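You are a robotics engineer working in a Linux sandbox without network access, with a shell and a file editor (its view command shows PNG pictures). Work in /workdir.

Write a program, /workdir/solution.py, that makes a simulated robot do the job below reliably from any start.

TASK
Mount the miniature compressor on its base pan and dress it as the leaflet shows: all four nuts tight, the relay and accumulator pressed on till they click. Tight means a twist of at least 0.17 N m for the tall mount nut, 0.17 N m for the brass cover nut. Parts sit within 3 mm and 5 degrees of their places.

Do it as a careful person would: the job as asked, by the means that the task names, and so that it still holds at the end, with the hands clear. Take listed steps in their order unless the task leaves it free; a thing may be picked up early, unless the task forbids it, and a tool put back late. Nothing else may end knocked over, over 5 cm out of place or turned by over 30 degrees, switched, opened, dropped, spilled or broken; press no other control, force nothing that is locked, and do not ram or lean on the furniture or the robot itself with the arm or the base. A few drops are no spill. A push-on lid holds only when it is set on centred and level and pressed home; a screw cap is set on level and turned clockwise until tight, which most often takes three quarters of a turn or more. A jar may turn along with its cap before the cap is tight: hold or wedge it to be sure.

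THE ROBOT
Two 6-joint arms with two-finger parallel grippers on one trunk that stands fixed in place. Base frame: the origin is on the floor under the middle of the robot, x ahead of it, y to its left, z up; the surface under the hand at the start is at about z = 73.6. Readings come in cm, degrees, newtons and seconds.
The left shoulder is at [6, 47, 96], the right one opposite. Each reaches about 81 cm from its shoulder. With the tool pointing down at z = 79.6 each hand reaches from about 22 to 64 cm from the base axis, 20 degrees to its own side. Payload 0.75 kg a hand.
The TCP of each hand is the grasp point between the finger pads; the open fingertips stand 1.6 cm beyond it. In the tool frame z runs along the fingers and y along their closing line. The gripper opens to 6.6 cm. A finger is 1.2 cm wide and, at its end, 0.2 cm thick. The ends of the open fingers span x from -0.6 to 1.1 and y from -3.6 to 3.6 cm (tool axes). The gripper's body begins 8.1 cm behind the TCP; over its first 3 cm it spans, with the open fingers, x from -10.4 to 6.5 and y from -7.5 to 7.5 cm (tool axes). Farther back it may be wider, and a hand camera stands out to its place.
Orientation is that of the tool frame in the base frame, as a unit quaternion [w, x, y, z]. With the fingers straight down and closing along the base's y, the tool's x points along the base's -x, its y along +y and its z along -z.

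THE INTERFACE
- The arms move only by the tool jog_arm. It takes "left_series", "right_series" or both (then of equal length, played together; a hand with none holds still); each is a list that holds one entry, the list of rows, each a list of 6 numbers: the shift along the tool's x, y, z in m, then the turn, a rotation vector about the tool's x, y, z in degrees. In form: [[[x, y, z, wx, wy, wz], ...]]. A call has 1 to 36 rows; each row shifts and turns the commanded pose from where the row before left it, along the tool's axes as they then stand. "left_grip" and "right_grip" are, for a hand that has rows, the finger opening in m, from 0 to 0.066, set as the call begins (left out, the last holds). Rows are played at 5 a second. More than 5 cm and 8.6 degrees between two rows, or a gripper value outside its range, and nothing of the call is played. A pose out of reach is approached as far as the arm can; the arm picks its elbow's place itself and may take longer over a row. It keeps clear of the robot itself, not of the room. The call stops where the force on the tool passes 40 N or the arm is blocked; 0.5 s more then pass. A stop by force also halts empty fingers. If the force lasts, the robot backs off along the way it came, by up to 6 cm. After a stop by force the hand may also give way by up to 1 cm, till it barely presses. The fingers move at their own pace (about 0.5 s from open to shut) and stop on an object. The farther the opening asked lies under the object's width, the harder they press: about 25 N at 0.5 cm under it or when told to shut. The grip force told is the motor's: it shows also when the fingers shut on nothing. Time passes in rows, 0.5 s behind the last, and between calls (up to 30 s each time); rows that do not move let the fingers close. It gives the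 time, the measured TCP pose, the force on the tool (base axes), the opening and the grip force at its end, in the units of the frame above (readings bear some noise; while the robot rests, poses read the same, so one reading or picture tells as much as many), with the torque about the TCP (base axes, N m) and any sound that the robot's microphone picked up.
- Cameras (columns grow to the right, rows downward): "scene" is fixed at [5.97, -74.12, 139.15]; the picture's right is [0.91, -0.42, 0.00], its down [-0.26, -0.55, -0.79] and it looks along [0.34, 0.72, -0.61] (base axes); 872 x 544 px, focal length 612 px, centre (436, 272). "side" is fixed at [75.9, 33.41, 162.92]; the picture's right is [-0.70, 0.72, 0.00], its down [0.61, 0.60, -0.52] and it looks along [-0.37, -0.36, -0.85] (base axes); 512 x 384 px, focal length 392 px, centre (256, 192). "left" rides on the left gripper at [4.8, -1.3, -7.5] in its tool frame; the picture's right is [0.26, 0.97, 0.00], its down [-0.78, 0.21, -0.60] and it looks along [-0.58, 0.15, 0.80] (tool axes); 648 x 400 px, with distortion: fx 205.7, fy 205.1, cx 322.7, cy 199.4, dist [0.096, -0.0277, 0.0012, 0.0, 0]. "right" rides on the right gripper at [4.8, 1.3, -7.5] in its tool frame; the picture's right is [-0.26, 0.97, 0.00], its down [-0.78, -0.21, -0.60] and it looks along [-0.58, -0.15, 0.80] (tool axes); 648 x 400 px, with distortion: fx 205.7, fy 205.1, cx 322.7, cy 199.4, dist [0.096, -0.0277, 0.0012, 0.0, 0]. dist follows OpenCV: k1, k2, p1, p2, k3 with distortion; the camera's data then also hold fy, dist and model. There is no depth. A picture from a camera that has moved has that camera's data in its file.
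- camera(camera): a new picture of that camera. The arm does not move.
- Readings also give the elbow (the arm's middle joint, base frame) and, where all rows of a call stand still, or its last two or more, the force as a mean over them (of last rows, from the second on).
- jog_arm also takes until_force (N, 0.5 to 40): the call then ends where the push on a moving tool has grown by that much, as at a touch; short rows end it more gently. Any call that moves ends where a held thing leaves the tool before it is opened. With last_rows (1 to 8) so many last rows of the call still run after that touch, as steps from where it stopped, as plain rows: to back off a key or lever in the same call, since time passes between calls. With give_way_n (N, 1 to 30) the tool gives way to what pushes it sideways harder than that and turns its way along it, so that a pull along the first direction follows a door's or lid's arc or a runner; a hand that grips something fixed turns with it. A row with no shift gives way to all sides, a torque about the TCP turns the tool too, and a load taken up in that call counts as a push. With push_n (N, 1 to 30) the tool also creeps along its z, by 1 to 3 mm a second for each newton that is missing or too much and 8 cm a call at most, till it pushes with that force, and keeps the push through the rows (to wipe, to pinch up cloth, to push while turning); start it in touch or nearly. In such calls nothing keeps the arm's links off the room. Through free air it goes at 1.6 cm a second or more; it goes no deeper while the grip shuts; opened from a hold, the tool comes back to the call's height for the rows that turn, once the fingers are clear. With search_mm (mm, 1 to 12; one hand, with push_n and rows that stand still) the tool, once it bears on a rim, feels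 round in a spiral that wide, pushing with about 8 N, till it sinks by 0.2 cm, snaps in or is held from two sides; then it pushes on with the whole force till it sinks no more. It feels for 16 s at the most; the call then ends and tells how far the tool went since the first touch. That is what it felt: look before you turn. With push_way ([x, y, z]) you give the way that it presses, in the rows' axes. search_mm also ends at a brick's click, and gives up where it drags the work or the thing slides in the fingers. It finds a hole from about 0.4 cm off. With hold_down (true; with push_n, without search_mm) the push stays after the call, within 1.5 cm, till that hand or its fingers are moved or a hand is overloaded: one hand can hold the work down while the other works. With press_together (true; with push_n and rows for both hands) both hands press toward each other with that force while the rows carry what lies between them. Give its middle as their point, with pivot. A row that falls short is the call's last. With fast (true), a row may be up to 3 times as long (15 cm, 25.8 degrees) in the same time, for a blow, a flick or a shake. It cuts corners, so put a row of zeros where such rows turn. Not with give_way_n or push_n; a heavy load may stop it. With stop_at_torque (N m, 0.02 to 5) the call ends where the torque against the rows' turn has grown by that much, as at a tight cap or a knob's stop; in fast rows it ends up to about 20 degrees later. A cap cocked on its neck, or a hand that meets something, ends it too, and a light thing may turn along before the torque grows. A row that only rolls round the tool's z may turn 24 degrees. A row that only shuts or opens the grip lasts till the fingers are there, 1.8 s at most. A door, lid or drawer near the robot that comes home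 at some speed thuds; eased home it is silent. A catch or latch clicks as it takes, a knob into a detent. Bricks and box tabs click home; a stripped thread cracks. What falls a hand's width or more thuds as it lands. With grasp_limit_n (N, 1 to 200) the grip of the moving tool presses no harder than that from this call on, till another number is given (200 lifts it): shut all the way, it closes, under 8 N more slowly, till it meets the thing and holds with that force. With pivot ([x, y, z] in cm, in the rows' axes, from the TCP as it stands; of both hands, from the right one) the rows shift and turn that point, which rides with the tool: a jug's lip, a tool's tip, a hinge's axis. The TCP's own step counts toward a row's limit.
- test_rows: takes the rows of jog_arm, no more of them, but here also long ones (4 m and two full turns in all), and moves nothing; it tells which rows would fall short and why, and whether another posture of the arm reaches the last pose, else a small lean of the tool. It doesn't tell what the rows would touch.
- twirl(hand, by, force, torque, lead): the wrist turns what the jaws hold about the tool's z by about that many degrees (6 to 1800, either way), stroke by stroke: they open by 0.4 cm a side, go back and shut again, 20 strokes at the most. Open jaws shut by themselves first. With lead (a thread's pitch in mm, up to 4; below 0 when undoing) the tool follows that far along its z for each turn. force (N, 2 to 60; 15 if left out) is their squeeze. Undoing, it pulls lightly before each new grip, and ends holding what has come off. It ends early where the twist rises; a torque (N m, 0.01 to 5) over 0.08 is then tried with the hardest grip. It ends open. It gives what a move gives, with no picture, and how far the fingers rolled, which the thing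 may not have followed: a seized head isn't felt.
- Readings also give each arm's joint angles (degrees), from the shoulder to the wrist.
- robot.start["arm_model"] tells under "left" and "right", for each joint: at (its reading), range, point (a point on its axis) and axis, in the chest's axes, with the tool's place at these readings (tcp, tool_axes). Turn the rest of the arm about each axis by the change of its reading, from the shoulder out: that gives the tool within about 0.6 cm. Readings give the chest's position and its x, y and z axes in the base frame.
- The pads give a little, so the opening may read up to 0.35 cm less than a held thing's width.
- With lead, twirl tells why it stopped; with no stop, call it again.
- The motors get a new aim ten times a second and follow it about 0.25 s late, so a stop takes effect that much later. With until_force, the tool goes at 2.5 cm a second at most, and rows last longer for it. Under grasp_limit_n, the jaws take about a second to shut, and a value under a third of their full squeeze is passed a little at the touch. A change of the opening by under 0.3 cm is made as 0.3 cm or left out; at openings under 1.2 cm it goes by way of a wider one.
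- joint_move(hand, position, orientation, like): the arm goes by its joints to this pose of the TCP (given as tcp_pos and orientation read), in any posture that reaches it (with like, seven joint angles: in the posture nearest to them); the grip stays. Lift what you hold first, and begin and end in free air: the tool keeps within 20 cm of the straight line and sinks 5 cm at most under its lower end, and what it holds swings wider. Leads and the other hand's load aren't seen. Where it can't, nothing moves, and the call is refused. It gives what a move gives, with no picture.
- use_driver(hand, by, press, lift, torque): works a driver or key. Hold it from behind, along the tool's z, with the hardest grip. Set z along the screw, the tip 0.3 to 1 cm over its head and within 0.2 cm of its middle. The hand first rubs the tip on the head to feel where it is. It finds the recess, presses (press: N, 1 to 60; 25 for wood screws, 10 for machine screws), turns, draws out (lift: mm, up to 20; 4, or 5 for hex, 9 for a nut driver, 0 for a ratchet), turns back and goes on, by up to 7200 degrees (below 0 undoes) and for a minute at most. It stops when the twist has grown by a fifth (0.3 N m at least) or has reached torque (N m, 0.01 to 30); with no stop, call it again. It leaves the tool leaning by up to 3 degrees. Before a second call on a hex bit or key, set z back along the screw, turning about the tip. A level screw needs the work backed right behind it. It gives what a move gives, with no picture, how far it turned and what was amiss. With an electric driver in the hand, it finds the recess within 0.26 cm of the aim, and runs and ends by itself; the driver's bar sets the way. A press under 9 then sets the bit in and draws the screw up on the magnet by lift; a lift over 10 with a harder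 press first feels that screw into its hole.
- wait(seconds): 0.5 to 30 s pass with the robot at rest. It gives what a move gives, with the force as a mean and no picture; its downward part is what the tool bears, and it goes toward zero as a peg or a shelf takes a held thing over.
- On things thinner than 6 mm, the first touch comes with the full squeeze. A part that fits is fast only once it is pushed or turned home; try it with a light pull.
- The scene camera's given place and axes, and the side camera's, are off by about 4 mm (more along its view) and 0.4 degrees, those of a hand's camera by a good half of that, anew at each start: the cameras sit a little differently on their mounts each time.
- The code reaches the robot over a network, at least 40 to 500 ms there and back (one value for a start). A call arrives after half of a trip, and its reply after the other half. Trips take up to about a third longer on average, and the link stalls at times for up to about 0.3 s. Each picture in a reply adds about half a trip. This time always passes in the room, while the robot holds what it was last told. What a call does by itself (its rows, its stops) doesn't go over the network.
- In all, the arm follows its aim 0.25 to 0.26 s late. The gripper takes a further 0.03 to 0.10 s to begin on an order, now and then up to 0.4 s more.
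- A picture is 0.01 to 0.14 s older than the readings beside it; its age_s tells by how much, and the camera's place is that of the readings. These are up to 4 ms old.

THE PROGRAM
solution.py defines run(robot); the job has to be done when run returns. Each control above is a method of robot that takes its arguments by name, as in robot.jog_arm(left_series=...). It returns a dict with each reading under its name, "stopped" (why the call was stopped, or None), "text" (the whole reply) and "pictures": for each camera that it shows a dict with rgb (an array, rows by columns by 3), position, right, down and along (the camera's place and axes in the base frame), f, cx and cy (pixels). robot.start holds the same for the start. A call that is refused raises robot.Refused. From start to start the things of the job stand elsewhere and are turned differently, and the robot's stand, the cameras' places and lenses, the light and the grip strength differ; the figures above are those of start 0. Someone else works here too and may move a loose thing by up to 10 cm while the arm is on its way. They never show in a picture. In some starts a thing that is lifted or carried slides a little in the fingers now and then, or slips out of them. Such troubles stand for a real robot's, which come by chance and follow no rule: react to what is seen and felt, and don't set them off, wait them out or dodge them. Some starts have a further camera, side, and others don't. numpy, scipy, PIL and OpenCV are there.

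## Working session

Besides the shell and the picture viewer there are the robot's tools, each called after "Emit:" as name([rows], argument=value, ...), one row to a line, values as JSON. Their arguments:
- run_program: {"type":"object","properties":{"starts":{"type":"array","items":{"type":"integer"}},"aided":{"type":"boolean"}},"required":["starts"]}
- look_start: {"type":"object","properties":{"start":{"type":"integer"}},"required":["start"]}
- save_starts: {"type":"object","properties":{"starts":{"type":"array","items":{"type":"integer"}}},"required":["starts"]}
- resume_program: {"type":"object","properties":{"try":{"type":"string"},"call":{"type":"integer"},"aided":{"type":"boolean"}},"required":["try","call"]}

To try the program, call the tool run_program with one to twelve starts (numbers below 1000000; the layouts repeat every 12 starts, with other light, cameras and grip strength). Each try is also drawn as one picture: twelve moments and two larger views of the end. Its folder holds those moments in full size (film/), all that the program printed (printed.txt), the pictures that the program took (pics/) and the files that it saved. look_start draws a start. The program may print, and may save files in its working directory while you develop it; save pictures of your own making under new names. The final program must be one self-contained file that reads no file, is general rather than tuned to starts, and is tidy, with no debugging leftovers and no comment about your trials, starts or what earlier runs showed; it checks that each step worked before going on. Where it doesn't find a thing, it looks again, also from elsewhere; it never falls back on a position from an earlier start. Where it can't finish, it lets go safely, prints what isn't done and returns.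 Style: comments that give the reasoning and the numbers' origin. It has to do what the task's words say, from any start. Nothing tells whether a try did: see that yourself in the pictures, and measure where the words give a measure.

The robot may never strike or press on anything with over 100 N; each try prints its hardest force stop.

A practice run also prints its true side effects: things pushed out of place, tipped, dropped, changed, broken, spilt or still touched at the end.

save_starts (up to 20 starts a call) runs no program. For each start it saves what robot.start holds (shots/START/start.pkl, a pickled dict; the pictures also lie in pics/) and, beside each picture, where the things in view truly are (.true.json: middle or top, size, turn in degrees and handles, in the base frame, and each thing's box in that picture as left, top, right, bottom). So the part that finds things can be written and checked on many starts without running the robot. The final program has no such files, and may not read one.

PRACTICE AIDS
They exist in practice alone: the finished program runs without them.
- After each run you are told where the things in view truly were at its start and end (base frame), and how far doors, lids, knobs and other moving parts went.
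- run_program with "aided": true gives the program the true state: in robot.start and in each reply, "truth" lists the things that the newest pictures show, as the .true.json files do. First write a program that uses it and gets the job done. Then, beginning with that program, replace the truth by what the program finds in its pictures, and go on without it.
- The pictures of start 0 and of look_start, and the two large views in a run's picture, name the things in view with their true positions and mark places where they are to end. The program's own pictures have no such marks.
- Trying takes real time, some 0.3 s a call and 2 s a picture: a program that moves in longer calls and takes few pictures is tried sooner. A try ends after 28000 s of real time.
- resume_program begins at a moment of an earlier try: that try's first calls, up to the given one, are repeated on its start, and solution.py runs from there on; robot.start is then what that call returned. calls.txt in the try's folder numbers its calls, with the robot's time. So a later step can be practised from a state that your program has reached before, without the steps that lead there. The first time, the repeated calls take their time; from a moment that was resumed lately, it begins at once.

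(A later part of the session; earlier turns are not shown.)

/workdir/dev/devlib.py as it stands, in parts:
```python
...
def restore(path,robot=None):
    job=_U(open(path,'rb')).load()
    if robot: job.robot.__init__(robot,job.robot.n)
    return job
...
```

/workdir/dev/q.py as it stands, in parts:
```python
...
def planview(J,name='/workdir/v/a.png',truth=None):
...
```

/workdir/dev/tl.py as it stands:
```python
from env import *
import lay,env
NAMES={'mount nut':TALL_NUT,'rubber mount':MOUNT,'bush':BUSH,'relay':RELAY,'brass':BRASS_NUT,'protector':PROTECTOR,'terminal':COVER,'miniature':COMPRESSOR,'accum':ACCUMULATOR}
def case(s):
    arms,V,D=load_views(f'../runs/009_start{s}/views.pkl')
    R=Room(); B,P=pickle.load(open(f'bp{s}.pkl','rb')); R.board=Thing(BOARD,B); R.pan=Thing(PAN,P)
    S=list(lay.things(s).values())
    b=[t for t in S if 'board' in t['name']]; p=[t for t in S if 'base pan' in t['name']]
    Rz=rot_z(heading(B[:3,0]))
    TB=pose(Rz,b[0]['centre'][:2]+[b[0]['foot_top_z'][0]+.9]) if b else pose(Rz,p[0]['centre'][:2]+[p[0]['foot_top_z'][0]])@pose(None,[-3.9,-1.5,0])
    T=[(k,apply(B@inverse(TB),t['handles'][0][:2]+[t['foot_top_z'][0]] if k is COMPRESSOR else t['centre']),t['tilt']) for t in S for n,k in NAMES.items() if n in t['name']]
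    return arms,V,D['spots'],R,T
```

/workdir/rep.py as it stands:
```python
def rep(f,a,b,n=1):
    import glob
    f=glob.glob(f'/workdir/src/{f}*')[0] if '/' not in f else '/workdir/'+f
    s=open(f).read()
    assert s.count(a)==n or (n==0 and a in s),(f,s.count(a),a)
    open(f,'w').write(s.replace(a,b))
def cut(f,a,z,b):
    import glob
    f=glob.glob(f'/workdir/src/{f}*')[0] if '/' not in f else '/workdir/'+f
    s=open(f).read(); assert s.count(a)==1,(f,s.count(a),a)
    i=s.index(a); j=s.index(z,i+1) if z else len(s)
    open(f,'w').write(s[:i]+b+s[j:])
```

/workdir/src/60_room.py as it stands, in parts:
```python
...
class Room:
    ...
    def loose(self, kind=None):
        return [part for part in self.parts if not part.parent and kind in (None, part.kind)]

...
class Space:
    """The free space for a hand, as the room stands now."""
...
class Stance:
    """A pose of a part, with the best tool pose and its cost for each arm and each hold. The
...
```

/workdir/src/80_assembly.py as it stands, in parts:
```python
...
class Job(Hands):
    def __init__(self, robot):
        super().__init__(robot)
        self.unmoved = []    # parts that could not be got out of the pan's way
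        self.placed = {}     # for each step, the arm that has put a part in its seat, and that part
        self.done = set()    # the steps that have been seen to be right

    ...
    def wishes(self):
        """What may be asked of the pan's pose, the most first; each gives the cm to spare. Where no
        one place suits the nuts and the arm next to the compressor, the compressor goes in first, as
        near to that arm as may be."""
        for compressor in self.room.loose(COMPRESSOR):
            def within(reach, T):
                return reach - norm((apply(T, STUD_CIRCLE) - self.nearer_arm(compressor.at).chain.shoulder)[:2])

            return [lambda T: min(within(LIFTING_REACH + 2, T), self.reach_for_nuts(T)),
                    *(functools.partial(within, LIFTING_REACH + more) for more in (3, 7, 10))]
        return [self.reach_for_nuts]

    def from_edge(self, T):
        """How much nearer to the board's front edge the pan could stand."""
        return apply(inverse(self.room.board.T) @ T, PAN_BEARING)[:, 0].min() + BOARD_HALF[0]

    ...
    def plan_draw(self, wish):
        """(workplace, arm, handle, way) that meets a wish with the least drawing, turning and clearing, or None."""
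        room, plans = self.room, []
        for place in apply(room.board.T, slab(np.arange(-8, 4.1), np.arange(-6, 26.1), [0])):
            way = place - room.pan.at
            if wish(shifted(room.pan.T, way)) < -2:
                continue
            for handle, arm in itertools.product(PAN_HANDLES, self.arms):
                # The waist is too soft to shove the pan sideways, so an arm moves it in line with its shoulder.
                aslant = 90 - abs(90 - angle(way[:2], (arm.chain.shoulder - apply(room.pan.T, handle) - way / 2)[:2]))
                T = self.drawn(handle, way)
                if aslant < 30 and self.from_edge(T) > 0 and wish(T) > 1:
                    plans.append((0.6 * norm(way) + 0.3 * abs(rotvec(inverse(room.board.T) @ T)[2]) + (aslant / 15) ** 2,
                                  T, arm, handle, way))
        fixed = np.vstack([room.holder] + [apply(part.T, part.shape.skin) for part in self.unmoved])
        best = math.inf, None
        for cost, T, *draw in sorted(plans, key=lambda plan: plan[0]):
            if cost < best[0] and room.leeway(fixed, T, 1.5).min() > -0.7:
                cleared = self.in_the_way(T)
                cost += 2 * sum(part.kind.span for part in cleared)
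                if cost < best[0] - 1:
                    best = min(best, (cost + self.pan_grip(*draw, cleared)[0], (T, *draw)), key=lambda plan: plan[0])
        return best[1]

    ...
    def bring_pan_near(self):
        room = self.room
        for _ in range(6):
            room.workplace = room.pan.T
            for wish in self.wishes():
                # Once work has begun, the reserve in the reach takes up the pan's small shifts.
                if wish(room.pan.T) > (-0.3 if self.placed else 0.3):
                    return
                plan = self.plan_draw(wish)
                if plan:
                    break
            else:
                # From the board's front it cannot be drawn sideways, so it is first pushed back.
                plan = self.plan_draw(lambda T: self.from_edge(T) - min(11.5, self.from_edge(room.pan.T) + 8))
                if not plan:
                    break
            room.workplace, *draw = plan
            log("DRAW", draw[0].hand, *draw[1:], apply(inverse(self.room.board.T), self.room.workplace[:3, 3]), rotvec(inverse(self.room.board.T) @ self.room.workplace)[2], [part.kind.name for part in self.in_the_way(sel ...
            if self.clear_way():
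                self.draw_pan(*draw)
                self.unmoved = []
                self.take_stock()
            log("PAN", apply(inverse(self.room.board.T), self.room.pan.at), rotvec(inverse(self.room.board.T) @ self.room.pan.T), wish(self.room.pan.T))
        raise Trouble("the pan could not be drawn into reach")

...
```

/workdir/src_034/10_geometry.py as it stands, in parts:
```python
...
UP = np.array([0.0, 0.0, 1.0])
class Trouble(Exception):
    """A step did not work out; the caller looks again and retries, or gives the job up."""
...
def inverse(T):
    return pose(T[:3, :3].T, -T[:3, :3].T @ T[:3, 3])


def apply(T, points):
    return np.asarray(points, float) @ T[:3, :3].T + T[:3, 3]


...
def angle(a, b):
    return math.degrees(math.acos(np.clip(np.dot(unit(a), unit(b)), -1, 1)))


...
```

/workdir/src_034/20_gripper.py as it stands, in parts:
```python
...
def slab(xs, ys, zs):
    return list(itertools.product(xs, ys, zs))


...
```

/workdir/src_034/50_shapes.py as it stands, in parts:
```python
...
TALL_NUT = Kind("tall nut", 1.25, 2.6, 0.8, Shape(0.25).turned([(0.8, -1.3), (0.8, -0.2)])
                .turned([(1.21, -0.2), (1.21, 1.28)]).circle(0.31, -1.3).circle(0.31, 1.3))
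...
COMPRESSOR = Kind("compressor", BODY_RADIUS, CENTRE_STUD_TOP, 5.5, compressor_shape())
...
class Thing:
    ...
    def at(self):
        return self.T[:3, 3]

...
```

```bash
cd /workdir/dev; cat /tmp/o3.txt | grep -E '^L11'; CK=/workdir/runs/034_start47/ck_54.pkl python3 dry.py 11 | cut -c1-100; cut -c1-220 /tmp/dry.txt; python3 -c "
from q import *
planview(restore('/workdir/runs/034_start47/ck_54.pkl'))
a=cv2.imread('/workdir/v/a.png'); b=cv2.imread('/workdir/v/dry11.png'); b=cv2.resize(b,(900,590)); cv2.imwrite('/workdir/v/a.png',np.vstack([a,b]))"
```

```text
L11 cpu 103 legs 10 looks 36 acc:r18>18L acc:l20>20L cov:r9>20 cov:l20>20 bra:r36>40 cov:l10>10 [DRA
DRAW right [-4.6  -7.74  4.5 ] [-8.32 -7.76  0.05] [-3.91 -5.72 -0.  ] -17.39 ['brass nut', 'accumulator', 'tall nut']
LEG accumulator [ 51.74 -21.41  77.37] right [-0.98  0.    0.17] stop [49.43  0.7  77.3 ] [-0.24  0.97 -0.  ] cpu 8.16
LEG accumulator [ 51.74 -21.41  77.37] right [-0.98  0.    0.17] stop [49.43  0.7  77.3 ] [-0.24  0.97 -0.  ] cpu 12.88
LEG accumulator [ 51.74 -21.41  77.37] right [-0.98  0.    0.17] stop [49.43  0.7  77.3 ] [-0.24  0.97 -0.  ] cpu 17.26
LEG accumulator [49.43  0.7  77.3 ] left [-0.94  0.   -0.34] stop [42.52 28.35 77.23] [ 0.86 -0.51  0.  ] cpu 19.13
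LEG cover [ 51.97 -32.62  77.01] right [ 0.34  0.   -0.94] stop [49.43  0.7  77.2 ] [-0.  0.  1.] cpu 20.57
LEG cover [ 51.97 -32.62  77.01] right [ 0.34  0.   -0.94] stop [49.43  0.7  77.2 ] [-0.  0.  1.] cpu 22.05
LEG cover [ 51.97 -32.62  77.01] right [ 0.34  0.   -0.94] stop [49.43  0.7  77.2 ] [-0.  0.  1.] cpu 23.23
LEG cover [49.43  0.7  77.2 ] left [-0.34  0.   -0.94] stop [58.89 18.52 77.21] [-0.  0.  1.] cpu 23.96
NO LEG tall nut [46.8  -5.59 76.54]
LEG brass nut [ 51.71 -14.08  76.58] right [-0.64  0.   -0.77] stop [45.43 10.52 76.47] [-0.  0.  1.] cpu 34.11
LEG brass nut [ 51.71 -14.08  76.58] right [-0.64  0.   -0.77] stop [45.43 10.52 76.47] [-0.  0.  1.] cpu 34.93
LEG brass nut [ 51.71 -14.08  76.58] right [-0.64  0.   -0.77] stop [45.43 10.52 76.47] [-0.  0.  1.] cpu 35.51
NO LEG tall nut [46.8  -5.59 76.54]
NO LEG tall nut [46.8  -5.59 76.54]
PAN [ 3.95  1.51 -0.07] [ 0.04 -0.01 -0.08] -8.71
DRAW left [-9.35  5.    2.05] [ 0.17 -0.48  0.07] [4.14 1.28 0.  ] 1.60 ['cover']
LEG cover [58.89 18.52 77.21] left [-0.17  0.   -0.98] stop [44.34 21.07 77.15] [-0.  0.  1.] cpu 56.17
LEG cover [58.89 18.52 77.21] left [-0.17  0.   -0.98] stop [44.34 21.07 77.15] [-0.  0.  1.] cpu 56.97
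LEG cover [58.89 18.52 77.21] left [-0.17  0.   -0.98] stop [44.34 21.07 77.15] [-0.  0.  1.] cpu 57.50
PAN [4.14 1.28 0.  ] [ 0.04 -0.01  1.6 ] -8.81
DRAW right [-4.6  -7.74  4.5 ] [-8.56 -7.58 -0.02] [-3.7  -5.83 -0.  ] -17.19 ['tall nut']
NO LEG tall nut [46.8  -5.59 76.54]
NO LEG tall nut [46.8  -5.59 76.54]
PAN [4.14 1.28 0.  ] [ 0.04 -0.01  1.6 ] -8.81
DRAW left [-4.6   4.74  4.5 ] [-0.31  0.67 -0.  ] [ 3.85  1.85 -0.  ] -0.27 []
PAN [ 3.85  1.85 -0.  ] [ 0.04 -0.01 -0.27] -8.77
DRAW right [-4.6  -7.74  4.5 ] [-8.14 -8.06 -0.02] [-4.   -5.64 -0.  ] -16.78 ['tall nut']
NO LEG tall nut [46.8  -5.59 76.54]
NO LEG tall nut [46.8  -5.59 76.54]
PAN [ 3.85  1.85 -0.  ] [ 0.04 -0.01 -0.27] -8.77
DRAW right [-4.6  -7.74  4.5 ] [0.11 0.18 0.  ] [3.97 2.02 0.  ] -0.01 []
PAN [3.97 2.02 0.  ] [ 0.04 -0.01 -0.01] -8.95

DRAW right [-9.35 -3.    2.05] [8.97 2.56 0.05] [ 0.98 -1.04  0.  ] -14.09 []
PAN [ 0.98 -1.04  0.  ] [  0.03  -0.   -14.09] -17.10
DRAW left [-4.6   4.74  4.5 ] [ 2.92 -3.35  0.02] [ 3.55 -4.65  0.  ] -8.43 []
PAN [ 3.55 -4.65  0.  ] [ 0.03 -0.01 -8.43] -18.67
DRAW left [-4.6   4.74  4.5 ] [-12.84  24.25  -0.1 ] [-6.26 20.78 -0.  ] -38.96 ['red bush', 'red bush', 'protector', 'cover', 'tall nut', 'tall nut', 'accumulator', 'relay', 'brass nut']
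LEG accumulator [42.54 28.29 76.05] left [-1.  0. -0.] stop [48.71 46.85 75.17] [0.97 0.24 0.01] cpu 372.34
LEG accumulator [42.54 28.29 76.05] left [-1.  0. -0.] stop [48.71 46.85 75.17] [0.97 0.24 0.01] cpu 374.53
LEG accumulator [42.54 28.29 76.05] left [-1.  0. -0.] stop [48.71 46.85 75.17] [0.97 0.24 0.01] cpu 376.63
LEG cover [58.93 18.49 76.05] left [-0.17  0.   -0.98] stop [55.99 42.5  75.11] [-0.01  0.    1.  ] cpu 377.24
LEG cover [58.93 18.49 76.05] left [-0.17  0.   -0.98] stop [55.99 42.5  75.11] [-0.01  0.    1.  ] cpu 377.91
LEG cover [58.93 18.49 76.05] left [-0.17  0.   -0.98] stop [55.99 42.5  75.11] [-0.01  0.    1.  ] cpu 378.49
LEG tall nut [39.08 15.39 74.99] left [ 0.64  0.   -0.77] stop [41.08 40.3  74.83] [-0.01  0.    1.  ] cpu 379.16
LEG tall nut [39.08 15.39 74.99] left [ 0.64  0.   -0.77] stop [41.08 40.3  74.83] [-0.01  0.    1.  ] cpu 379.86
LEG tall nut [39.08 15.39 74.99] left [ 0.64  0.   -0.77] stop [41.08 40.3  74.83] [-0.01  0.    1.  ] cpu 380.48
LEG tall nut [65.7  21.9  75.89] left [-0.34  0.   -0.94] stop [62.55 34.86 75.86] [-0.01  0.    1.  ] cpu 381.14
LEG tall nut [65.7  21.9  75.89] left [-0.34  0.   -0.94] stop [62.55 34.86 75.86] [-0.01  0.    1.  ] cpu 381.83
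LEG tall nut [65.7  21.9  75.89] left [-0.34  0.   -0.94] stop [62.55 34.86 75.86] [-0.01  0.    1.  ] cpu 382.42
LEG brass nut [50.91 31.94 75.29] left [ 0.  0. -1.] stop [47.26 40.3  74.36] [-0.01  0.    1.  ] cpu 383.11
LEG brass nut [50.91 31.94 75.29] left [ 0.  0. -1.] stop [47.26 40.3  74.36] [-0.01  0.    1.  ] cpu 383.88
LEG brass nut [50.91 31.94 75.29] left [ 0.  0. -1.] stop [47.26 40.3  74.36] [-0.01  0.    1.  ] cpu 384.54
LEG red bush [54.   22.3  75.32] left [ 0.  0. -1.] stop [55.99 48.68 74.41] [-0.01  0.    1.  ] cpu 385.33
LEG red bush [54.   22.3  75.32] left [ 0.  0. -1.] stop [55.99 48.68 74.41] [-0.01  0.    1.  ] cpu 386.20
LEG red bush [54.   22.3  75.32] left [ 0.  0. -1.] stop [55.99 48.68 74.41] [-0.01  0.    1.  ] cpu 386.94
LEG red bush [57.9  31.9  75.33] left [ 0.  0. -1.] stop [58.19 33.77 75.33] [-0.01  0.    1.  ] cpu 387.73
LEG red bush [57.9  31.9  75.33] left [ 0.  0. -1.] stop [58.19 33.77 75.33] [-0.01  0.    1.  ] cpu 388.59
LEG red bush [57.9  31.9  75.33] left [ 0.  0. -1.] stop [58.19 33.77 75.33] [-0.01  0.    1.  ] cpu 389.31
LEG relay [56.6  27.7  75.53] left [-0.17  0.   -0.98] stop [61.08 46.87 74.69] [-0.01  0.    1.  ] cpu 390.05
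LEG relay [56.6  27.7  75.53] left [-0.17  0.   -0.98] stop [61.08 46.87 74.69] [-0.01  0.    1.  ] cpu 390.85
LEG relay [56.6  27.7  75.53] left [-0.17  0.   -0.98] stop [61.08 46.87 74.69] [-0.01  0.    1.  ] cpu 391.55
LEG protector [51.65 16.66 75.51] left [ 0.  0. -1.] stop [41.44 45.03 74.52] [-0.01  0.    1.  ] cpu 392.29
LEG protector [51.65 16.66 75.51] left [ 0.  0. -1.] stop [41.44 45.03 74.52] [-0.01  0.    1.  ] cpu 393.06
LEG protector [51.65 16.66 75.51] left [ 0.  0. -1.] stop [41.44 45.03 74.52] [-0.01  0.    1.  ] cpu 393.78
PAN [-6.26 20.78 -0.  ] [  0.03   0.   -38.96] 1.26
LEG red bush [58.19 33.77 75.33] left [ 0.  0. -1.] goal [54.25 14.97 78.63] [-0.01  0.    1.  ] cpu 394.75
LEG red bush [65.4  29.3  75.38] left [-0.34  0.   -0.94] goal [47.07 25.16 78.58] [-0.01  0.    1.  ] cpu 395.80
LEG red bush [55.99 48.68 74.41] left [ 0.  0. -1.] goal [41.83 13.85 78.55] [-0.01  0.    1.  ] cpu 396.75
LEG tall nut [62.55 34.86 75.86] left [ 0.  0. -1.] goal [54.24 14.97 80.73] [-0.01  0.    1.  ] cpu 397.55
LEG tall nut [41.08 40.3  74.83] left [ 0.  0. -1.] goal [47.06 25.17 80.68] [-0.01  0.    1.  ] cpu 398.32
LEG tall nut [69.81 36.2  74.9 ] left [ 0.94  0.   -0.34] stop [48.76 -2.62 75.76] [-0.86  0.51 -0.01] cpu 402.41
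LEG tall nut [48.76 -2.62 75.76] left [ 0.64  0.   -0.77] stop [55.98 48.68 74.91] [-0.01  0.    1.  ] cpu 403.16
LEG tall nut [55.98 48.68 74.91] left [ 0.  0. -1.] goal [41.82 13.85 80.65] [-0.01  0.    1.  ] cpu 404.01
LEG accumulator [48.71 46.85 75.17] left [-1.  0. -0.] stop [48.71 46.85 75.17] [ 0.86 -0.51  0.01] cpu 406.24
LEG accumulator [48.71 46.85 75.17] left [-0.77  0.   -0.64] goal [43.06 20.14 83.96] [-0.01  0.    1.  ] cpu 406.46
LEG protector [41.44 45.03 74.52] left [ 0.  0. -1.] goal [47.04 16.64 86.28] [-0.01  0.    1.  ] cpu 407.60
LEG relay [61.08 46.87 74.69] left [ 0.  0. -1.] goal [48.3  19.36 86.44] [-0.01  0.    1.  ] cpu 408.48
LEG cover [55.99 42.5  75.11] left [ 0.  0. -1.] goal [47.67 18.   86.88] [-0.01  0.    1.  ] cpu 409.22
LEG brass nut [47.26 40.3  74.36] left [ 0.  0. -1.] goal [47.65 18.   89.18] [-0.01  0.    1.  ] cpu 410.07
```

View /workdir/v/a.png

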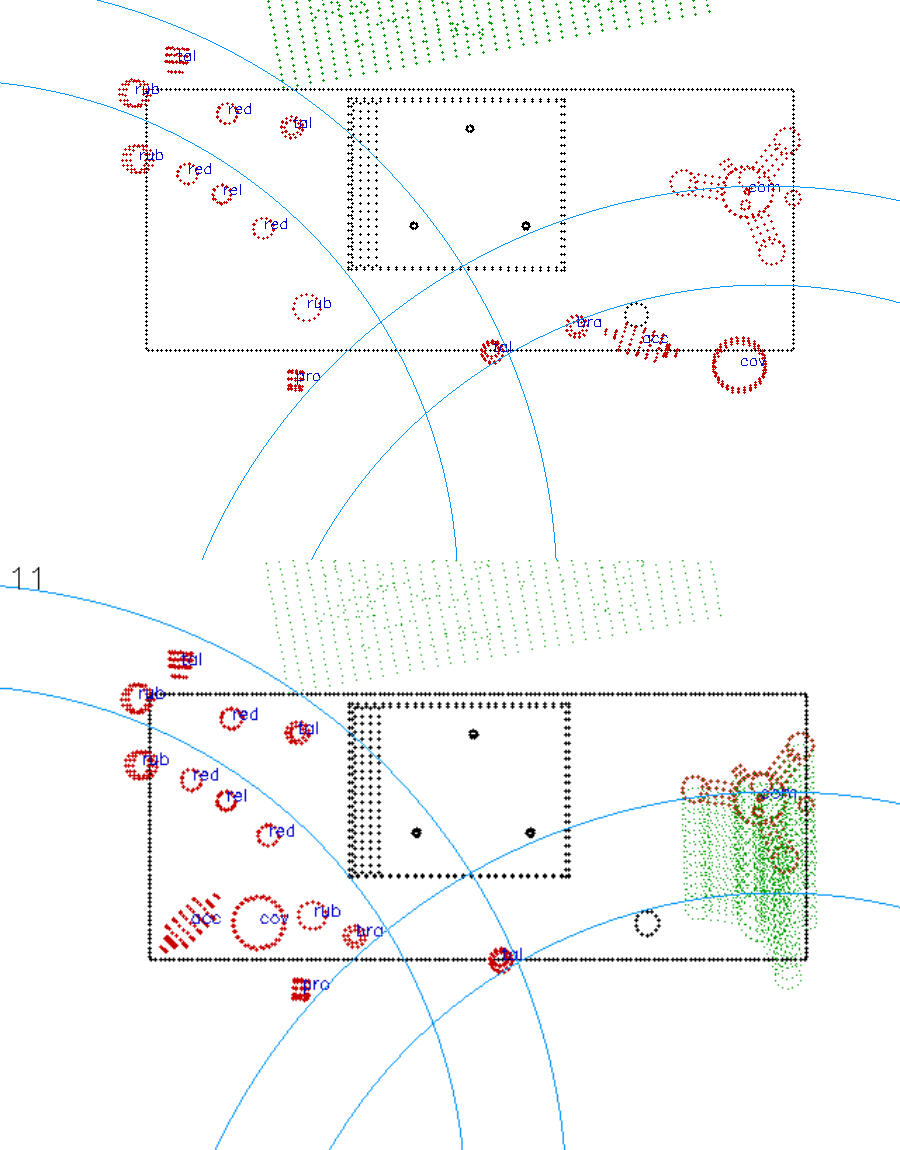

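```bash
cd /workdir/dev; cat > tmpb.py <<'E'
from q import *
J=restore('/workdir/runs/034_start47/ck_54.pkl'); R=J.room
for p in R.parts: print(p.kind.name,p.at,round(angle(p.axis,UP)),apply(inverse(R.board.T),p.at))
p=min(R.loose(TALL_NUT),key=lambda p:p.at[1])
st=Stance(p.kind,p.T,Space(R,[p]),J.arms); print(st.costs)
for h in p.kind.holds: print(h[:3,2],h[:3,3])
E
python3 tmpb.py; ls ../runs/034_start47; grep -n "TALL_NUT\b" ../src/50_shapes.py; cat ../runs/034_start47/pics/000_scene.true.json 2>/dev/null | head -5; sed -n 95,197p ../src/50_shapes.py
```

```text
compressor [ 70.84 -28.82  75.85] 0 [  3.11 -30.83   0.01]
red bush [65.29 29.35 76.57] 3 [11.83 26.96  0.85]
red bush [53.87 22.37 76.53] 2 [-0.94 22.95  0.85]
red bush [57.72 31.99 76.56] 2 [ 5.13 31.35  0.88]
relay [56.43 27.75 76.83] 1 [ 2.84 27.55  1.15]
brass nut [ 51.71 -14.08  76.58] 5 [-11.87 -11.88   0.84]
accumulator [ 51.74 -21.41  77.37] 89 [-13.62 -19.01   1.62]
rubber mount [57.98 37.75 76.29] 29 [ 6.78 36.88  0.62]
rubber mount [64.95 39.87 76.19] 23 [14.05 37.24  0.5 ]
rubber mount [46.5  15.57 76.6 ] 0 [-9.74 18.14  0.93]
tall nut [65.53 22.   77.12] 1 [10.28 19.76  1.39]
tall nut [46.8  -5.59 76.54] 172 [-14.58  -2.46   0.83]
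tall nut [69.66 36.27 76.1 ] 86 [17.74 32.61  0.38]
cover [ 51.97 -32.62  77.01] 11 [-16.12 -29.94   1.24]
protector [38.35 14.8  76.33] 97 [-17.83  19.37   0.69]
[[inf inf inf inf inf inf inf inf inf inf inf inf inf inf inf inf inf inf inf inf inf inf inf inf inf inf inf inf inf inf inf inf inf inf inf inf inf inf inf inf]
 [inf inf inf inf inf inf inf inf inf inf inf inf inf inf inf inf inf inf inf inf inf inf inf inf inf inf inf inf inf inf inf inf inf inf inf inf inf inf inf inf]]
[0. 0. 1.] [0.32 0.   0.35]
[0.17 0.   0.98] [0.18 0.   0.36]
[0.34 0.   0.94] [0.05 0.   0.4 ]
[0.5  0.   0.87] [-0.08  0.    0.46]
[0.64 0.   0.77] [-0.19  0.    0.54]
[0.77 0.   0.64] [-0.29  0.    0.64]
[0.87 0.   0.5 ] [-0.37  0.    0.75]
[0.94 0.   0.34] [-0.43  0.    0.88]
[0.98 0.   0.17] [-0.47  0.    1.01]
[1. 0. 0.] [-0.48  0.    1.15]
[ 0.98  0.   -0.17] [-0.47  0.    1.29]
[ 0.94  0.   -0.34] [-0.43  0.    1.42]
[ 0.87  0.   -0.5 ] [-0.37  0.    1.55]
[ 0.77  0.   -0.64] [-0.29  0.    1.66]
[ 0.64  0.   -0.77] [-0.19  0.    1.76]
[ 0.5   0.   -0.87] [-0.08  0.    1.84]
[ 0.34  0.   -0.94] [0.05 0.   1.9 ]
[ 0.17  0.   -0.98] [0.18 0.   1.94]
[ 0.  0. -1.] [0.   0.   1.95]
[-0.17  0.   -0.98] [0.46 0.   1.94]
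[-0.34  0.   -0.94] [0.59 0.   1.9 ]
[-0.5   0.   -0.87] [0.72 0.   1.84]
[-0.64  0.   -0.77] [0.83 0.   1.76]
[-0.77  0.   -0.64] [0.93 0.   1.66]
[-0.87  0.   -0.5 ] [1.01 0.   1.55]
[-0.94  0.   -0.34] [1.07 0.   1.42]
[-0.98  0.   -0.17] [1.11 0.   1.29]
[-1.  0. -0.] [1.12 0.   1.15]
[-0.98  0.    0.17] [1.11 0.   1.01]
[-0.94  0.    0.34] [1.07 0.   0.88]
[-0.87  0.    0.5 ] [1.01 0.   0.75]
[-0.77  0.    0.64] [0.93 0.   0.64]
[-0.64  0.    0.77] [0.83 0.   0.54]
[-0.5   0.    0.87] [0.72 0.   0.46]
[-0.34  0.    0.94] [0.59 0.   0.4 ]
[-0.17  0.    0.98] [0.46 0.   0.36]
[0. 1. 0.] [0.32 0.   1.15]
[ 0. -1.  0.] [0.32 0.   1.15]
[-1.  0.  0.] [0.02 0.   1.15]
[1. 0. 0.] [0.62 0.   1.15]
calls.txt
ck_317.pkl
ck_54.pkl
close
film
film.png
log.txt
pics
printed.txt
snap
solution.py
106:TALL_NUT = Kind("tall nut", 1.25, 2.6, 0.8, Shape(0.25).turned([(0.8, -1.3), (0.8, -0.2)])
177:for nut in (TALL_NUT, BRASS_NUT):
            self.holds += [pose(R(side), PAD) @ pose(None, rise * UP) for R, rise in ((rot_x, 0), (rot_y, 0.3)) for side in (-90, 90)]
        self.spins = [pose(rot_z(spin) @ rot_x(flip)) for spin in range(0, 360, 15) for flip in self.flips]

    def width(self, hold):
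        return self.height if abs(hold[1, 2]) > 0.7 else 2 * self.radius


MOUNT = Kind("rubber mount", 1.5, 1.8, 0.2, Shape(0.3).turned([(1.49, -0.9), (1.49, 0.9)])
             .circle(0.44, -0.9).circle(0.44, 0.9), rubber=True)
BUSH = Kind("red bush", 1.15, 1.6, 0.25, Shape(0.25).turned([(1.13, -0.78), (1.13, 0.78)])
            .circle(0.43, -0.78).circle(0.43, 0.78), rubber=True)
TALL_NUT = Kind("tall nut", 1.25, 2.6, 0.8, Shape(0.25).turned([(0.8, -1.3), (0.8, -0.2)])
                .turned([(1.21, -0.2), (1.21, 1.28)]).circle(0.31, -1.3).circle(0.31, 1.3))
BRASS_NUT = Kind("brass nut", 1.2, 1.6, 0.35, Shape(0.25).turned([(0.7, -0.8), (0.7, -0.38)])
                 .turned([(1.18, -0.38), (1.18, 0.78)]).circle(0.26, -0.8).circle(0.26, 0.8))
PROTECTOR = Kind("protector", 0.85, 2.0, 0.45, Shape(0.2).turned([(0.78, -1.0), (0.78, -0.62)], rims=[0])
                 .turned([(0.85, -0.62), (0.85, 0.9), (0.78, 1.0)]))
RELAY = Kind("relay", 1.05, 2.1, 0.3, Shape(0.25).turned([(1.05, -1.05), (1.05, 0.93), (0.95, 1.05)], rims=[0, 1, 2])
             .circle(0.55, -1.05))
COVER = Kind("cover", 2.9, 3.0, 0.3, Shape(0.45).turned([(2.9, -1.5), (2.9, 1.3), (2.7, 1.5)], rims=[0, 1])
             .circle(0.33, 1.5))
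# The accumulator's lower end is the one with the collar and the thicker tube.
ACCUMULATOR = Kind("accumulator", 1.6, 8.2, 0.5, Shape(0.15).turned([(0.42, -4.1), (0.42, -3.1)], rims=[0])
                   .turned([(0.72, -3.1), (0.72, -2.85)], rims=[0])
                   .turned([(0.62, -2.85), (1.57, -2.1), (1.57, 2.15), (0.45, 3.0)], rims=[], blunt=[1, 2])
                   .turned([(0.35, 3.0), (0.35, 4.1)]))

# The board's frame is at the middle of its top, x away from the robot. The pan's is at the
# middle of its underside, the compressor's under its axis, both with x as the leaflet has them.
BOARD_HALF, BOARD_THICKNESS = np.array([14.5, 36.0]), 0.9
HOLDER = np.array([-10.55, -18.5])
BOARD = Shape(1.5).frame((-14.5, 14.5), (-36, 36), 0).frame((-14.5, 14.5), (-36, 36), -BOARD_THICKNESS)
BOARD.turned([(1.3, 0), (1.3, 1.4)], HOLDER).solids.append(Solid(slab((-14.5, 14.5), (-36, 36), (-BOARD_THICKNESS, -0.25))))
BOARD.skin = np.vstack([BOARD.skin, Shape(0.5).frame((-14.5, 14.5), (-36, 36), 0).points])

PAN_HALF, PAN_FLOOR, PAN_RIM = np.array([9.5, 12.0]), 1.2, 1.8
STUD_CIRCLE = np.array([-1.0, -1.5, 0.0])
FEET = ring(7.2, 0, 3)
STUD_TOP = 5.7


def pan_shape():
    shape = Shape(0.8).frame((-9.5, 9.5), (-12, 12), PAN_RIM).frame((-9.2, 9.2), (-11.7, 11.7), PAN_RIM)
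    shape.solids.append(Solid(slab((-9.5, 9.5), (-12, 12), (0, PAN_FLOOR))))
    for turn, (x, y) in zip((0, 90, 180, 270), [PAN_HALF, PAN_HALF[::-1]] * 2):
        shape.block((x - 0.3, x), (-y, y), (PAN_FLOOR, PAN_RIM), turn)
    shape.block((-9, 9), (8.9, 11.5), (PAN_FLOOR, 5.0))    # the coil
    shape.spacing = 0.3
    for stud in (STUD_CIRCLE + FEET)[:, :2]:
        shape.turned([(0.38, PAN_FLOOR), (0.38, 4.75)], stud, rims=[])
        shape.turned([(0.3, 4.75), (0.3, STUD_TOP)], stud, rims=[1])
    return shape


BODY_RADIUS, BODY_TOP, FOOT_THICKNESS, CENTRE_STUD_TOP = 2.9, 7.8, 0.2, 11.6
POST, POCKET, SOCKET = (0, 1.5), (0, -1.5), (-5.1, 0)
POST_TOP, POCKET_TOP, SOCKET_TOP = 8.5, 8.4, 3.3


def compressor_shape():
    shape = Shape(0.5).turned([(2.8, 0.3), (2.87, BODY_TOP)], rims=[1])
    for turn, foot in zip((0, 120, 240), FEET[:, :2]):
        shape.turned([(1.4, 0), (1.4, FOOT_THICKNESS)], foot, rims=[1]).circle(0.47, FOOT_THICKNESS, foot)
        shape.block((2.5, 6.4), (-1.2, 1.2), (0, FOOT_THICKNESS + 0.1), turn)
    shape.block((2.8, 4.2), (-0.5, 0.5), (4.5, 7.6), -45)    # the red-capped tube
    shape.spacing = 0.25
    shape.turned([(0.27, BODY_TOP), (0.27, CENTRE_STUD_TOP)], rims=[1])
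    shape.turned([(0.5, BODY_TOP), (0.5, POST_TOP)], POST, rims=[1])
    shape.turned([(1.13, BODY_TOP), (1.13, POCKET_TOP)], POCKET, rims=[1]).circle(0.86, POCKET_TOP, POCKET)
    return shape.turned([(0.8, 2.0), (0.8, SOCKET_TOP)], SOCKET, rims=[1]).circle(0.45, SOCKET_TOP, SOCKET)


PAN = pan_shape()
# What of the compressor looks the same from all sides.
CORE = Shape(0.5).turned([(2.8, 0.3), (2.87, BODY_TOP)], rims=[1]).turned([(0.27, BODY_TOP), (0.27, CENTRE_STUD_TOP)], rims=[1])
# Unlike the others, it matters how the compressor is turned about its axis in the hand.
COMPRESSOR = Kind("compressor", BODY_RADIUS, CENTRE_STUD_TOP, 5.5, compressor_shape())
COMPRESSOR.holds = [hold @ spin for hold in COMPRESSOR.holds if hold[2, 2] < -0.4 for spin in COMPRESSOR.spins
                    if distances(gripper(FULLY_OPEN), apply(hold @ spin, COMPRESSOR.shape.skin)).min() > 0.35]
COMPRESSOR.spins, COMPRESSOR.middle, COMPRESSOR.foot = [np.eye(4)], 5 * UP, np.zeros(3)
COMPRESSOR.span, COMPRESSOR.standoff, COMPRESSOR.weight = 7.7, 9.0, 6.0
# A nut that is to be screwed on is held on the tool's axis.
for nut in (TALL_NUT, BRASS_NUT):
    min(nut.holds, key=lambda hold: hold[2, 2])[0, 3] = 0.0
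# A stud or a piece of the rim, by which the pan is drawn along.
HANDLE = Kind("base pan", 0.5, 3.0, 0.0, None)


class Thing:
    def __init__(self, shape, T, kind=None):
        self.shape, self.T, self.kind = shape, T, kind
        self.parent = None    # what it is mounted on
        self.stopovers = []   # the poses at which it has been set down

    @property
    def at(self):
        return self.T[:3, 3]

    @property
    def axis(self):
        return self.T[:3, 2]
```

```bash
cd /workdir; grep -E "^(INSPECT|DRAW|PAN|NO LEG|TROUBLE|GAVE)" runs/034_start47/log.txt | cut -c1-200 | head -30; cat /tmp/o3.txt | grep -E '^L11'
```

```text
DRAW right [-4.6  -7.74  4.5 ] [-8.32 -7.76  0.05] [-3.91 -5.72 -0.  ] -17.39 ['brass nut', 'accumulator', 'tall nut']
INSPECT cover [ 51.92 -32.69  77.09] [-0.05 -0.07  0.08] 12.65 0.58 77.05 snap1  TRUE [51.3, -33.0, 76.8] y29 t12
INSPECT cover [48.6   5.43 77.2 ] [ 0.02  0.11 -0.12] 0.41 0.62 90.19 snap4  TRUE [48.1, 5.1, 77.1] y-90 t0
INSPECT brass nut [ 51.71 -14.08  76.62] [ 0.   -0.    0.05] 2.79 0.54 53.93 snap7  TRUE [51.2, -14.5, 76.4] y167 t0
INSPECT accumulator [ 51.71 -21.47  77.52] [-0.03 -0.06  0.15] 90.60 0.55 97.00 snap10  TRUE [51.1, -21.8, 77.2] y-4 t90
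PAN [ 3.95  1.51 -0.07] [ 0.04 -0.01 -0.08] -8.71
DRAW right [-4.6  -7.74  4.5 ] [-9.77 -6.06  0.04] [-4.4  -4.34 -0.  ] -22.49 ['tall nut']
INSPECT tall nut [47.01 -5.46 76.44] [ 0.21  0.13 -0.1 ] 178.62 0.34 24.61 snap11  TRUE [38.6, 15.0, 76.0] y-75 t90
INSPECT tall nut [47.05 -5.52 76.45] [ 0.11  0.08 -0.04] 177.56 0.35 25.77 snap13  TRUE [38.6, 15.0, 76.0] y-75 t90
INSPECT tall nut [65.62 22.01 76.96] [ 0.09  0.01 -0.15] 1.11 0.49 54.81 snap14  TRUE [65.1, 21.5, 76.9] y-175 t0
PAN [-4.01 -3.94 -0.02] [  0.01   0.12 -21.38] 1.05
DRAW right [-9.35  1.    2.05] [-3.37 -2.97  0.01] [-7.4  -4.58 -0.  ] -11.95 ['accumulator']
INSPECT accumulator [ 51.69 -21.49  77.52] [-0.02 -0.02 -0.  ] 90.25 0.52 88.98 snap17  TRUE [51.1, -21.8, 77.2] y-4 t90
PAN [-4.01 -3.94 -0.02] [  0.01   0.12 -21.38] -1.95
INSPECT rubber mount [46.45 15.52 76.6 ] [-0.04 -0.05  0.01] 1.10 0.70 97.70 snap18  TRUE [46.0, 15.1, 76.5] y-9 t0
INSPECT cover [47.31 21.8  77.14] [ 0.03 -0.04 -0.06] 0.43 0.57 72.40 snap19  TRUE [46.8, 21.4, 77.1] y-75 t0
INSPECT rubber mount [46.45 15.53 76.58] [-0.    0.01 -0.02] 0.28 0.77 111.10 snap22  TRUE [46.0, 15.1, 76.5] y-9 t0
INSPECT brass nut [45.42 10.43 76.42] [-0.12 -0.17 -0.09] 5.48 0.52 52.15 snap23  TRUE [44.9, 10.1, 76.4] y152 t0
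INSPECT rubber mount [46.46 15.53 76.57] [ 0.   -0.   -0.01] 0.40 0.72 99.66 snap26  TRUE [46.0, 15.1, 76.5] y-9 t0
INSPECT cover [43.71 24.   77.16] [-0.02  0.06  0.05] 0.25 0.58 77.20 snap27  TRUE [43.2, 23.6, 77.1] y-73 t0
INSPECT rubber mount [46.46 15.53 76.56] [ 0.    0.   -0.01] 0.48 0.66 82.16 snap30  TRUE [46.0, 15.1, 76.5] y-9 t0
TROUBLE the fingers cannot get at the rubber mount 
INSPECT rubber mount [46.47 15.53 76.57] [0.01 0.   0.01] 0.30 0.68 87.29 snap31  TRUE [46.0, 15.1, 76.5] y-9 t0
TROUBLE the fingers cannot get at the rubber mount 
INSPECT rubber mount [46.46 15.52 76.55] [-0.   -0.01 -0.01] 0.62 0.69 89.21 snap32  TRUE [46.0, 15.1, 76.5] y-9 t0
TROUBLE the fingers cannot get at the rubber mount 
INSPECT rubber mount [46.46 15.52 76.56] [ 0.   -0.    0.01] 0.24 0.65 80.48 snap33  TRUE [46.0, 15.1, 76.5] y-9 t0
TROUBLE the fingers cannot get at the rubber mount 
INSPECT rubber mount [46.46 15.52 76.57] [-0.01  0.01  0.01] 0.30 0.69 88.72 snap34  TRUE [46.0, 15.1, 76.5] y-9 t0
TROUBLE the fingers cannot get at the rubber mount 
L11 cpu 101 legs 44 looks 168 acc:r18>18L acc:l20>20L cov:r8>20 cov:l20>20 bra:r40>40 pro:l30>30 [DRAW 5.6 r [-5. -8.  4.] lean40 0.7 asl6-> [-3.9 -5.7] -17] bra:l0>0 [DRAW 3.2 l [-9.  5.  2.] lean20 0.9 asl19-> [-8.3 -2.3] -20] mou:l30>30 mou:r30>30! mou:l9>20! mou:l15>30 mou:r20>20! SLIDE[-11.  -3.]0.0 com:r40(8)>40OVER0.0 SLIDE[-0. -0.]0.0 com:r40>40(5)OVER6.3! [DRAW 3.6 r [-9. -3.  2.] lean30 0.9 asl149-> [ 1. -1.] -14] [DRAW 5.9 l [-5.  5.  4.] lean40 0.6 asl171-> [ 3.5 -4.6] -8] acc:l0>0L cov:l10>10 nut:l48>40 nut:l20>20 bra:l0>0 bus:l0>0 bus:l0>0 rel:l10>10 pro:l0>0 [DRAW 6.4 l [-5.  5.  4.] lean50 0.8 asl21-> [-6.3 20.8] -39] bus:l0>0! bus:l20>20! bus:l0>0! nut:l0>0! nut:l0>0! nut:l20>20L nut:l50>40(3) nut:l0>0! acc:l0>0L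 acc:l40>50! pro:l0>0! rel:l0>0! cov:l0>0! bra:l0>0!
```

```bash
cd /workdir; cat > /tmp/e.py <<'E'
from rep import *
rep('80','''        for place in apply(room.board.T, slab(np.arange(-8, 4.1), np.arange(-6, 26.1), [0])):
''','''        # The board's right end is left to the compressor as long as that is loose.
        across = np.arange(-6 if room.loose(COMPRESSOR) else -22, 26.1)
        for place in apply(room.board.T, slab(np.arange(-8, 4.1), across, [0])):
''')
rep('80','''        near to that arm as may be."""''','''        near to that arm as may be. Where no one draw brings the nuts into reach, the pan zigzags
        between the arms toward the left one, on whose side no post is in the way."""''')
rep('80','''        return [self.reach_for_nuts]
''','''
        def leftward(gain, T):
            return (T - self.room.pan.T)[:3, 3] @ self.room.board.T[:3, 1] - gain

        return [self.reach_for_nuts, *(functools.partial(leftward, gain) for gain in (7, 4, 1))]
''')
rep('80','''            else:
                # From the board's front it cannot be drawn sideways, so it is first pushed back.
                plan = self.plan_draw(lambda T: self.from_edge(T) - min(11.5, self.from_edge(room.pan.T) + 8))
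                if not plan:
                    break
''','''            else:
                break
''')
rep('80','''        raise Trouble("the pan could not be drawn into reach")''','''        self.unmoved = []
        raise Trouble("the pan could not be drawn into reach")''')
E
PYTHONPATH=. python3 /tmp/e.py; ./mk; cd dev; (CK=/workdir/runs/034_start46/ck_54.pkl python3 dry.py 10;  python3 dry.py 1 ) > /tmp/o1.txt 2>&1 & python3 dry.py 11 5 > /tmp/o2.txt 2>&1; wait; cat /tmp/o1.txt /tmp/o2.txt
```

```text
L10 cpu 88 legs 31 looks 136 com:r20>20OVER0.0 acc:r1>0L pro:r3>0 [DRAW 2.3 r [-5. -8.  4.] lean10 1.0 asl16-> [ 0.8 -5.9] 1] mou:r30>30! mou:l7>30(3)! mou:l16>40 mou:r10>10! com:r30>30OVER3.2! [DRAW 2.7 r [-5. -8.  4.] lean20 1.0 asl161-> [4.4 2.8] -1] nut:l5>0 bus:l1>0 bus:l18>20 rel:l1>0 [DRAW 3.4 l [-5.  5.  4.] lean30 1.0 asl19-> [-9.1 16.2] -14] bus:l0>0! bus:l2>0! bus:l10>10! nut:l20>20 nut:l0>0! nut:l0>0! nut:l38>40 nut:l0>0! acc:r42(4)>50(4)! pro:r10>10 pro:l10>10! rel:l0>0! cov:r2>0 cov:l20>20! bra:l5>20 bra:l0>0!
L1 cpu 67 legs 36 looks 152 acc:r29>30L bra:r1>1 [DRAW 4.0 r [-9. -1.  2.] lean30 0.9 asl8-> [-8.1 -3.5] 3] mou:l30>30 mou:r20>20! mou:l19>20! mou:l19>20 mou:r20>20! SLIDE[-7. -6.]0.1 com:r29(5)>30OVER3.1! [DRAW 2.8 r [-9. -7.  2.] lean10 0.7 asl159-> [-0.7  4.7] 1] nut:l1>1 bus:l1>1 rel:l2>1L [DRAW 2.8 l [-5.  5.  4.] lean20 1.0 asl11-> [-8.9 16.6] -19] bus:l1>1! bus:l19>20! bus:l1>1! nut:l1>1! nut:l1>1! nut:l9>10 nut:l1>1! acc:r40>50! pro:r9>10 pro:l30>30 pro:l1>1! rel:l1>30L rel:r40>49 rel:l30>30 rel:l1>1! cov:r9>10 cov:l40>40 cov:l1>1! bra:r10>10 bra:l30>30 bra:l1>1!
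L11 cpu 102 legs 44 looks 172 acc:r18>18L acc:l20>20L cov:r8>20 cov:l20>20 bra:r40>40 pro:l30>30 [DRAW 5.6 r [-5. -8.  4.] lean40 0.7 asl6-> [-3.9 -5.7] -17] bra:l0>0 [DRAW 3.2 l [-9.  5.  2.] lean20 0.9 asl19-> [-8.3 -2.3] -20] mou:l30>30 mou:r30>30! mou:l9>20! mou:l15>30 mou:r20>20! SLIDE[-11.  -3.]0.0 com:r40(8)>40OVER0.0 SLIDE[-0. -0.]0.0 com:r40>40(5)OVER6.3! cov:l10>10 nut:l20>20 pro:l0>0 [DRAW 5.4 r [-5. -8.  4.] lean40 0.8 asl178-> [0.9 5.9] -2] acc:l0>0L cov:l0>0 nut:l48>40 nut:l0>0 bra:l0>0 bus:l10>10 rel:l0>0 [DRAW 2.9 l [-5.  5.  4.] lean20 1.0 asl9-> [-8.7 18.8] -20] bus:l0>0! bus:l20>20! bus:l0>0! nut:l0>0! nut:l0>0! nut:l30>30L nut:l50>40 nut:l0>0! acc:l0>0L acc:l40>50! pro:l0>0! rel:l0>0! cov:l0>0! bra:l0>0!
L5 cpu 69 legs 33 looks 148 cov:r40>40 bra:r0>0L pro:r1>1 [DRAW 3.0 r [-9. -1.  2.] lean20 0.9 asl14-> [-8.  -2.8] 1] mou:l20>20 mou:r20>20! mou:l10>20! mou:l9>30 mou:r10>10! SLIDE[-6. -2.]0.0 com:r30(5)>30OVER2.4! bus:l1>1 [DRAW 3.3 r [-9. -5.  2.] lean20 0.8 asl176-> [3. 6.] 1] nut:l1>1 nut:l1>1 rel:l1>1 [DRAW 2.6 l [-5.  5.  4.] lean10 1.0 asl11-> [-8.5 14.5] -5] bus:l1>1! bus:l10>10! bus:l14>20! nut:l1>1! nut:l1>1! nut:l1>1! acc:r42>50! pro:r1>1 pro:l30>30 pro:l1>1! rel:l1>1! cov:r30>30! bra:r0>0L bra:r40>50 bra:l30>30 bra:l1>1!
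```

```bash
cd /workdir; ./mk; rm -rf src_035; cp -r src src_035; df -h /workdir | tail -1; du -sh runs
```

```text
/dev/vda        252G   11G   72G  13% /
8.6G	runs
```

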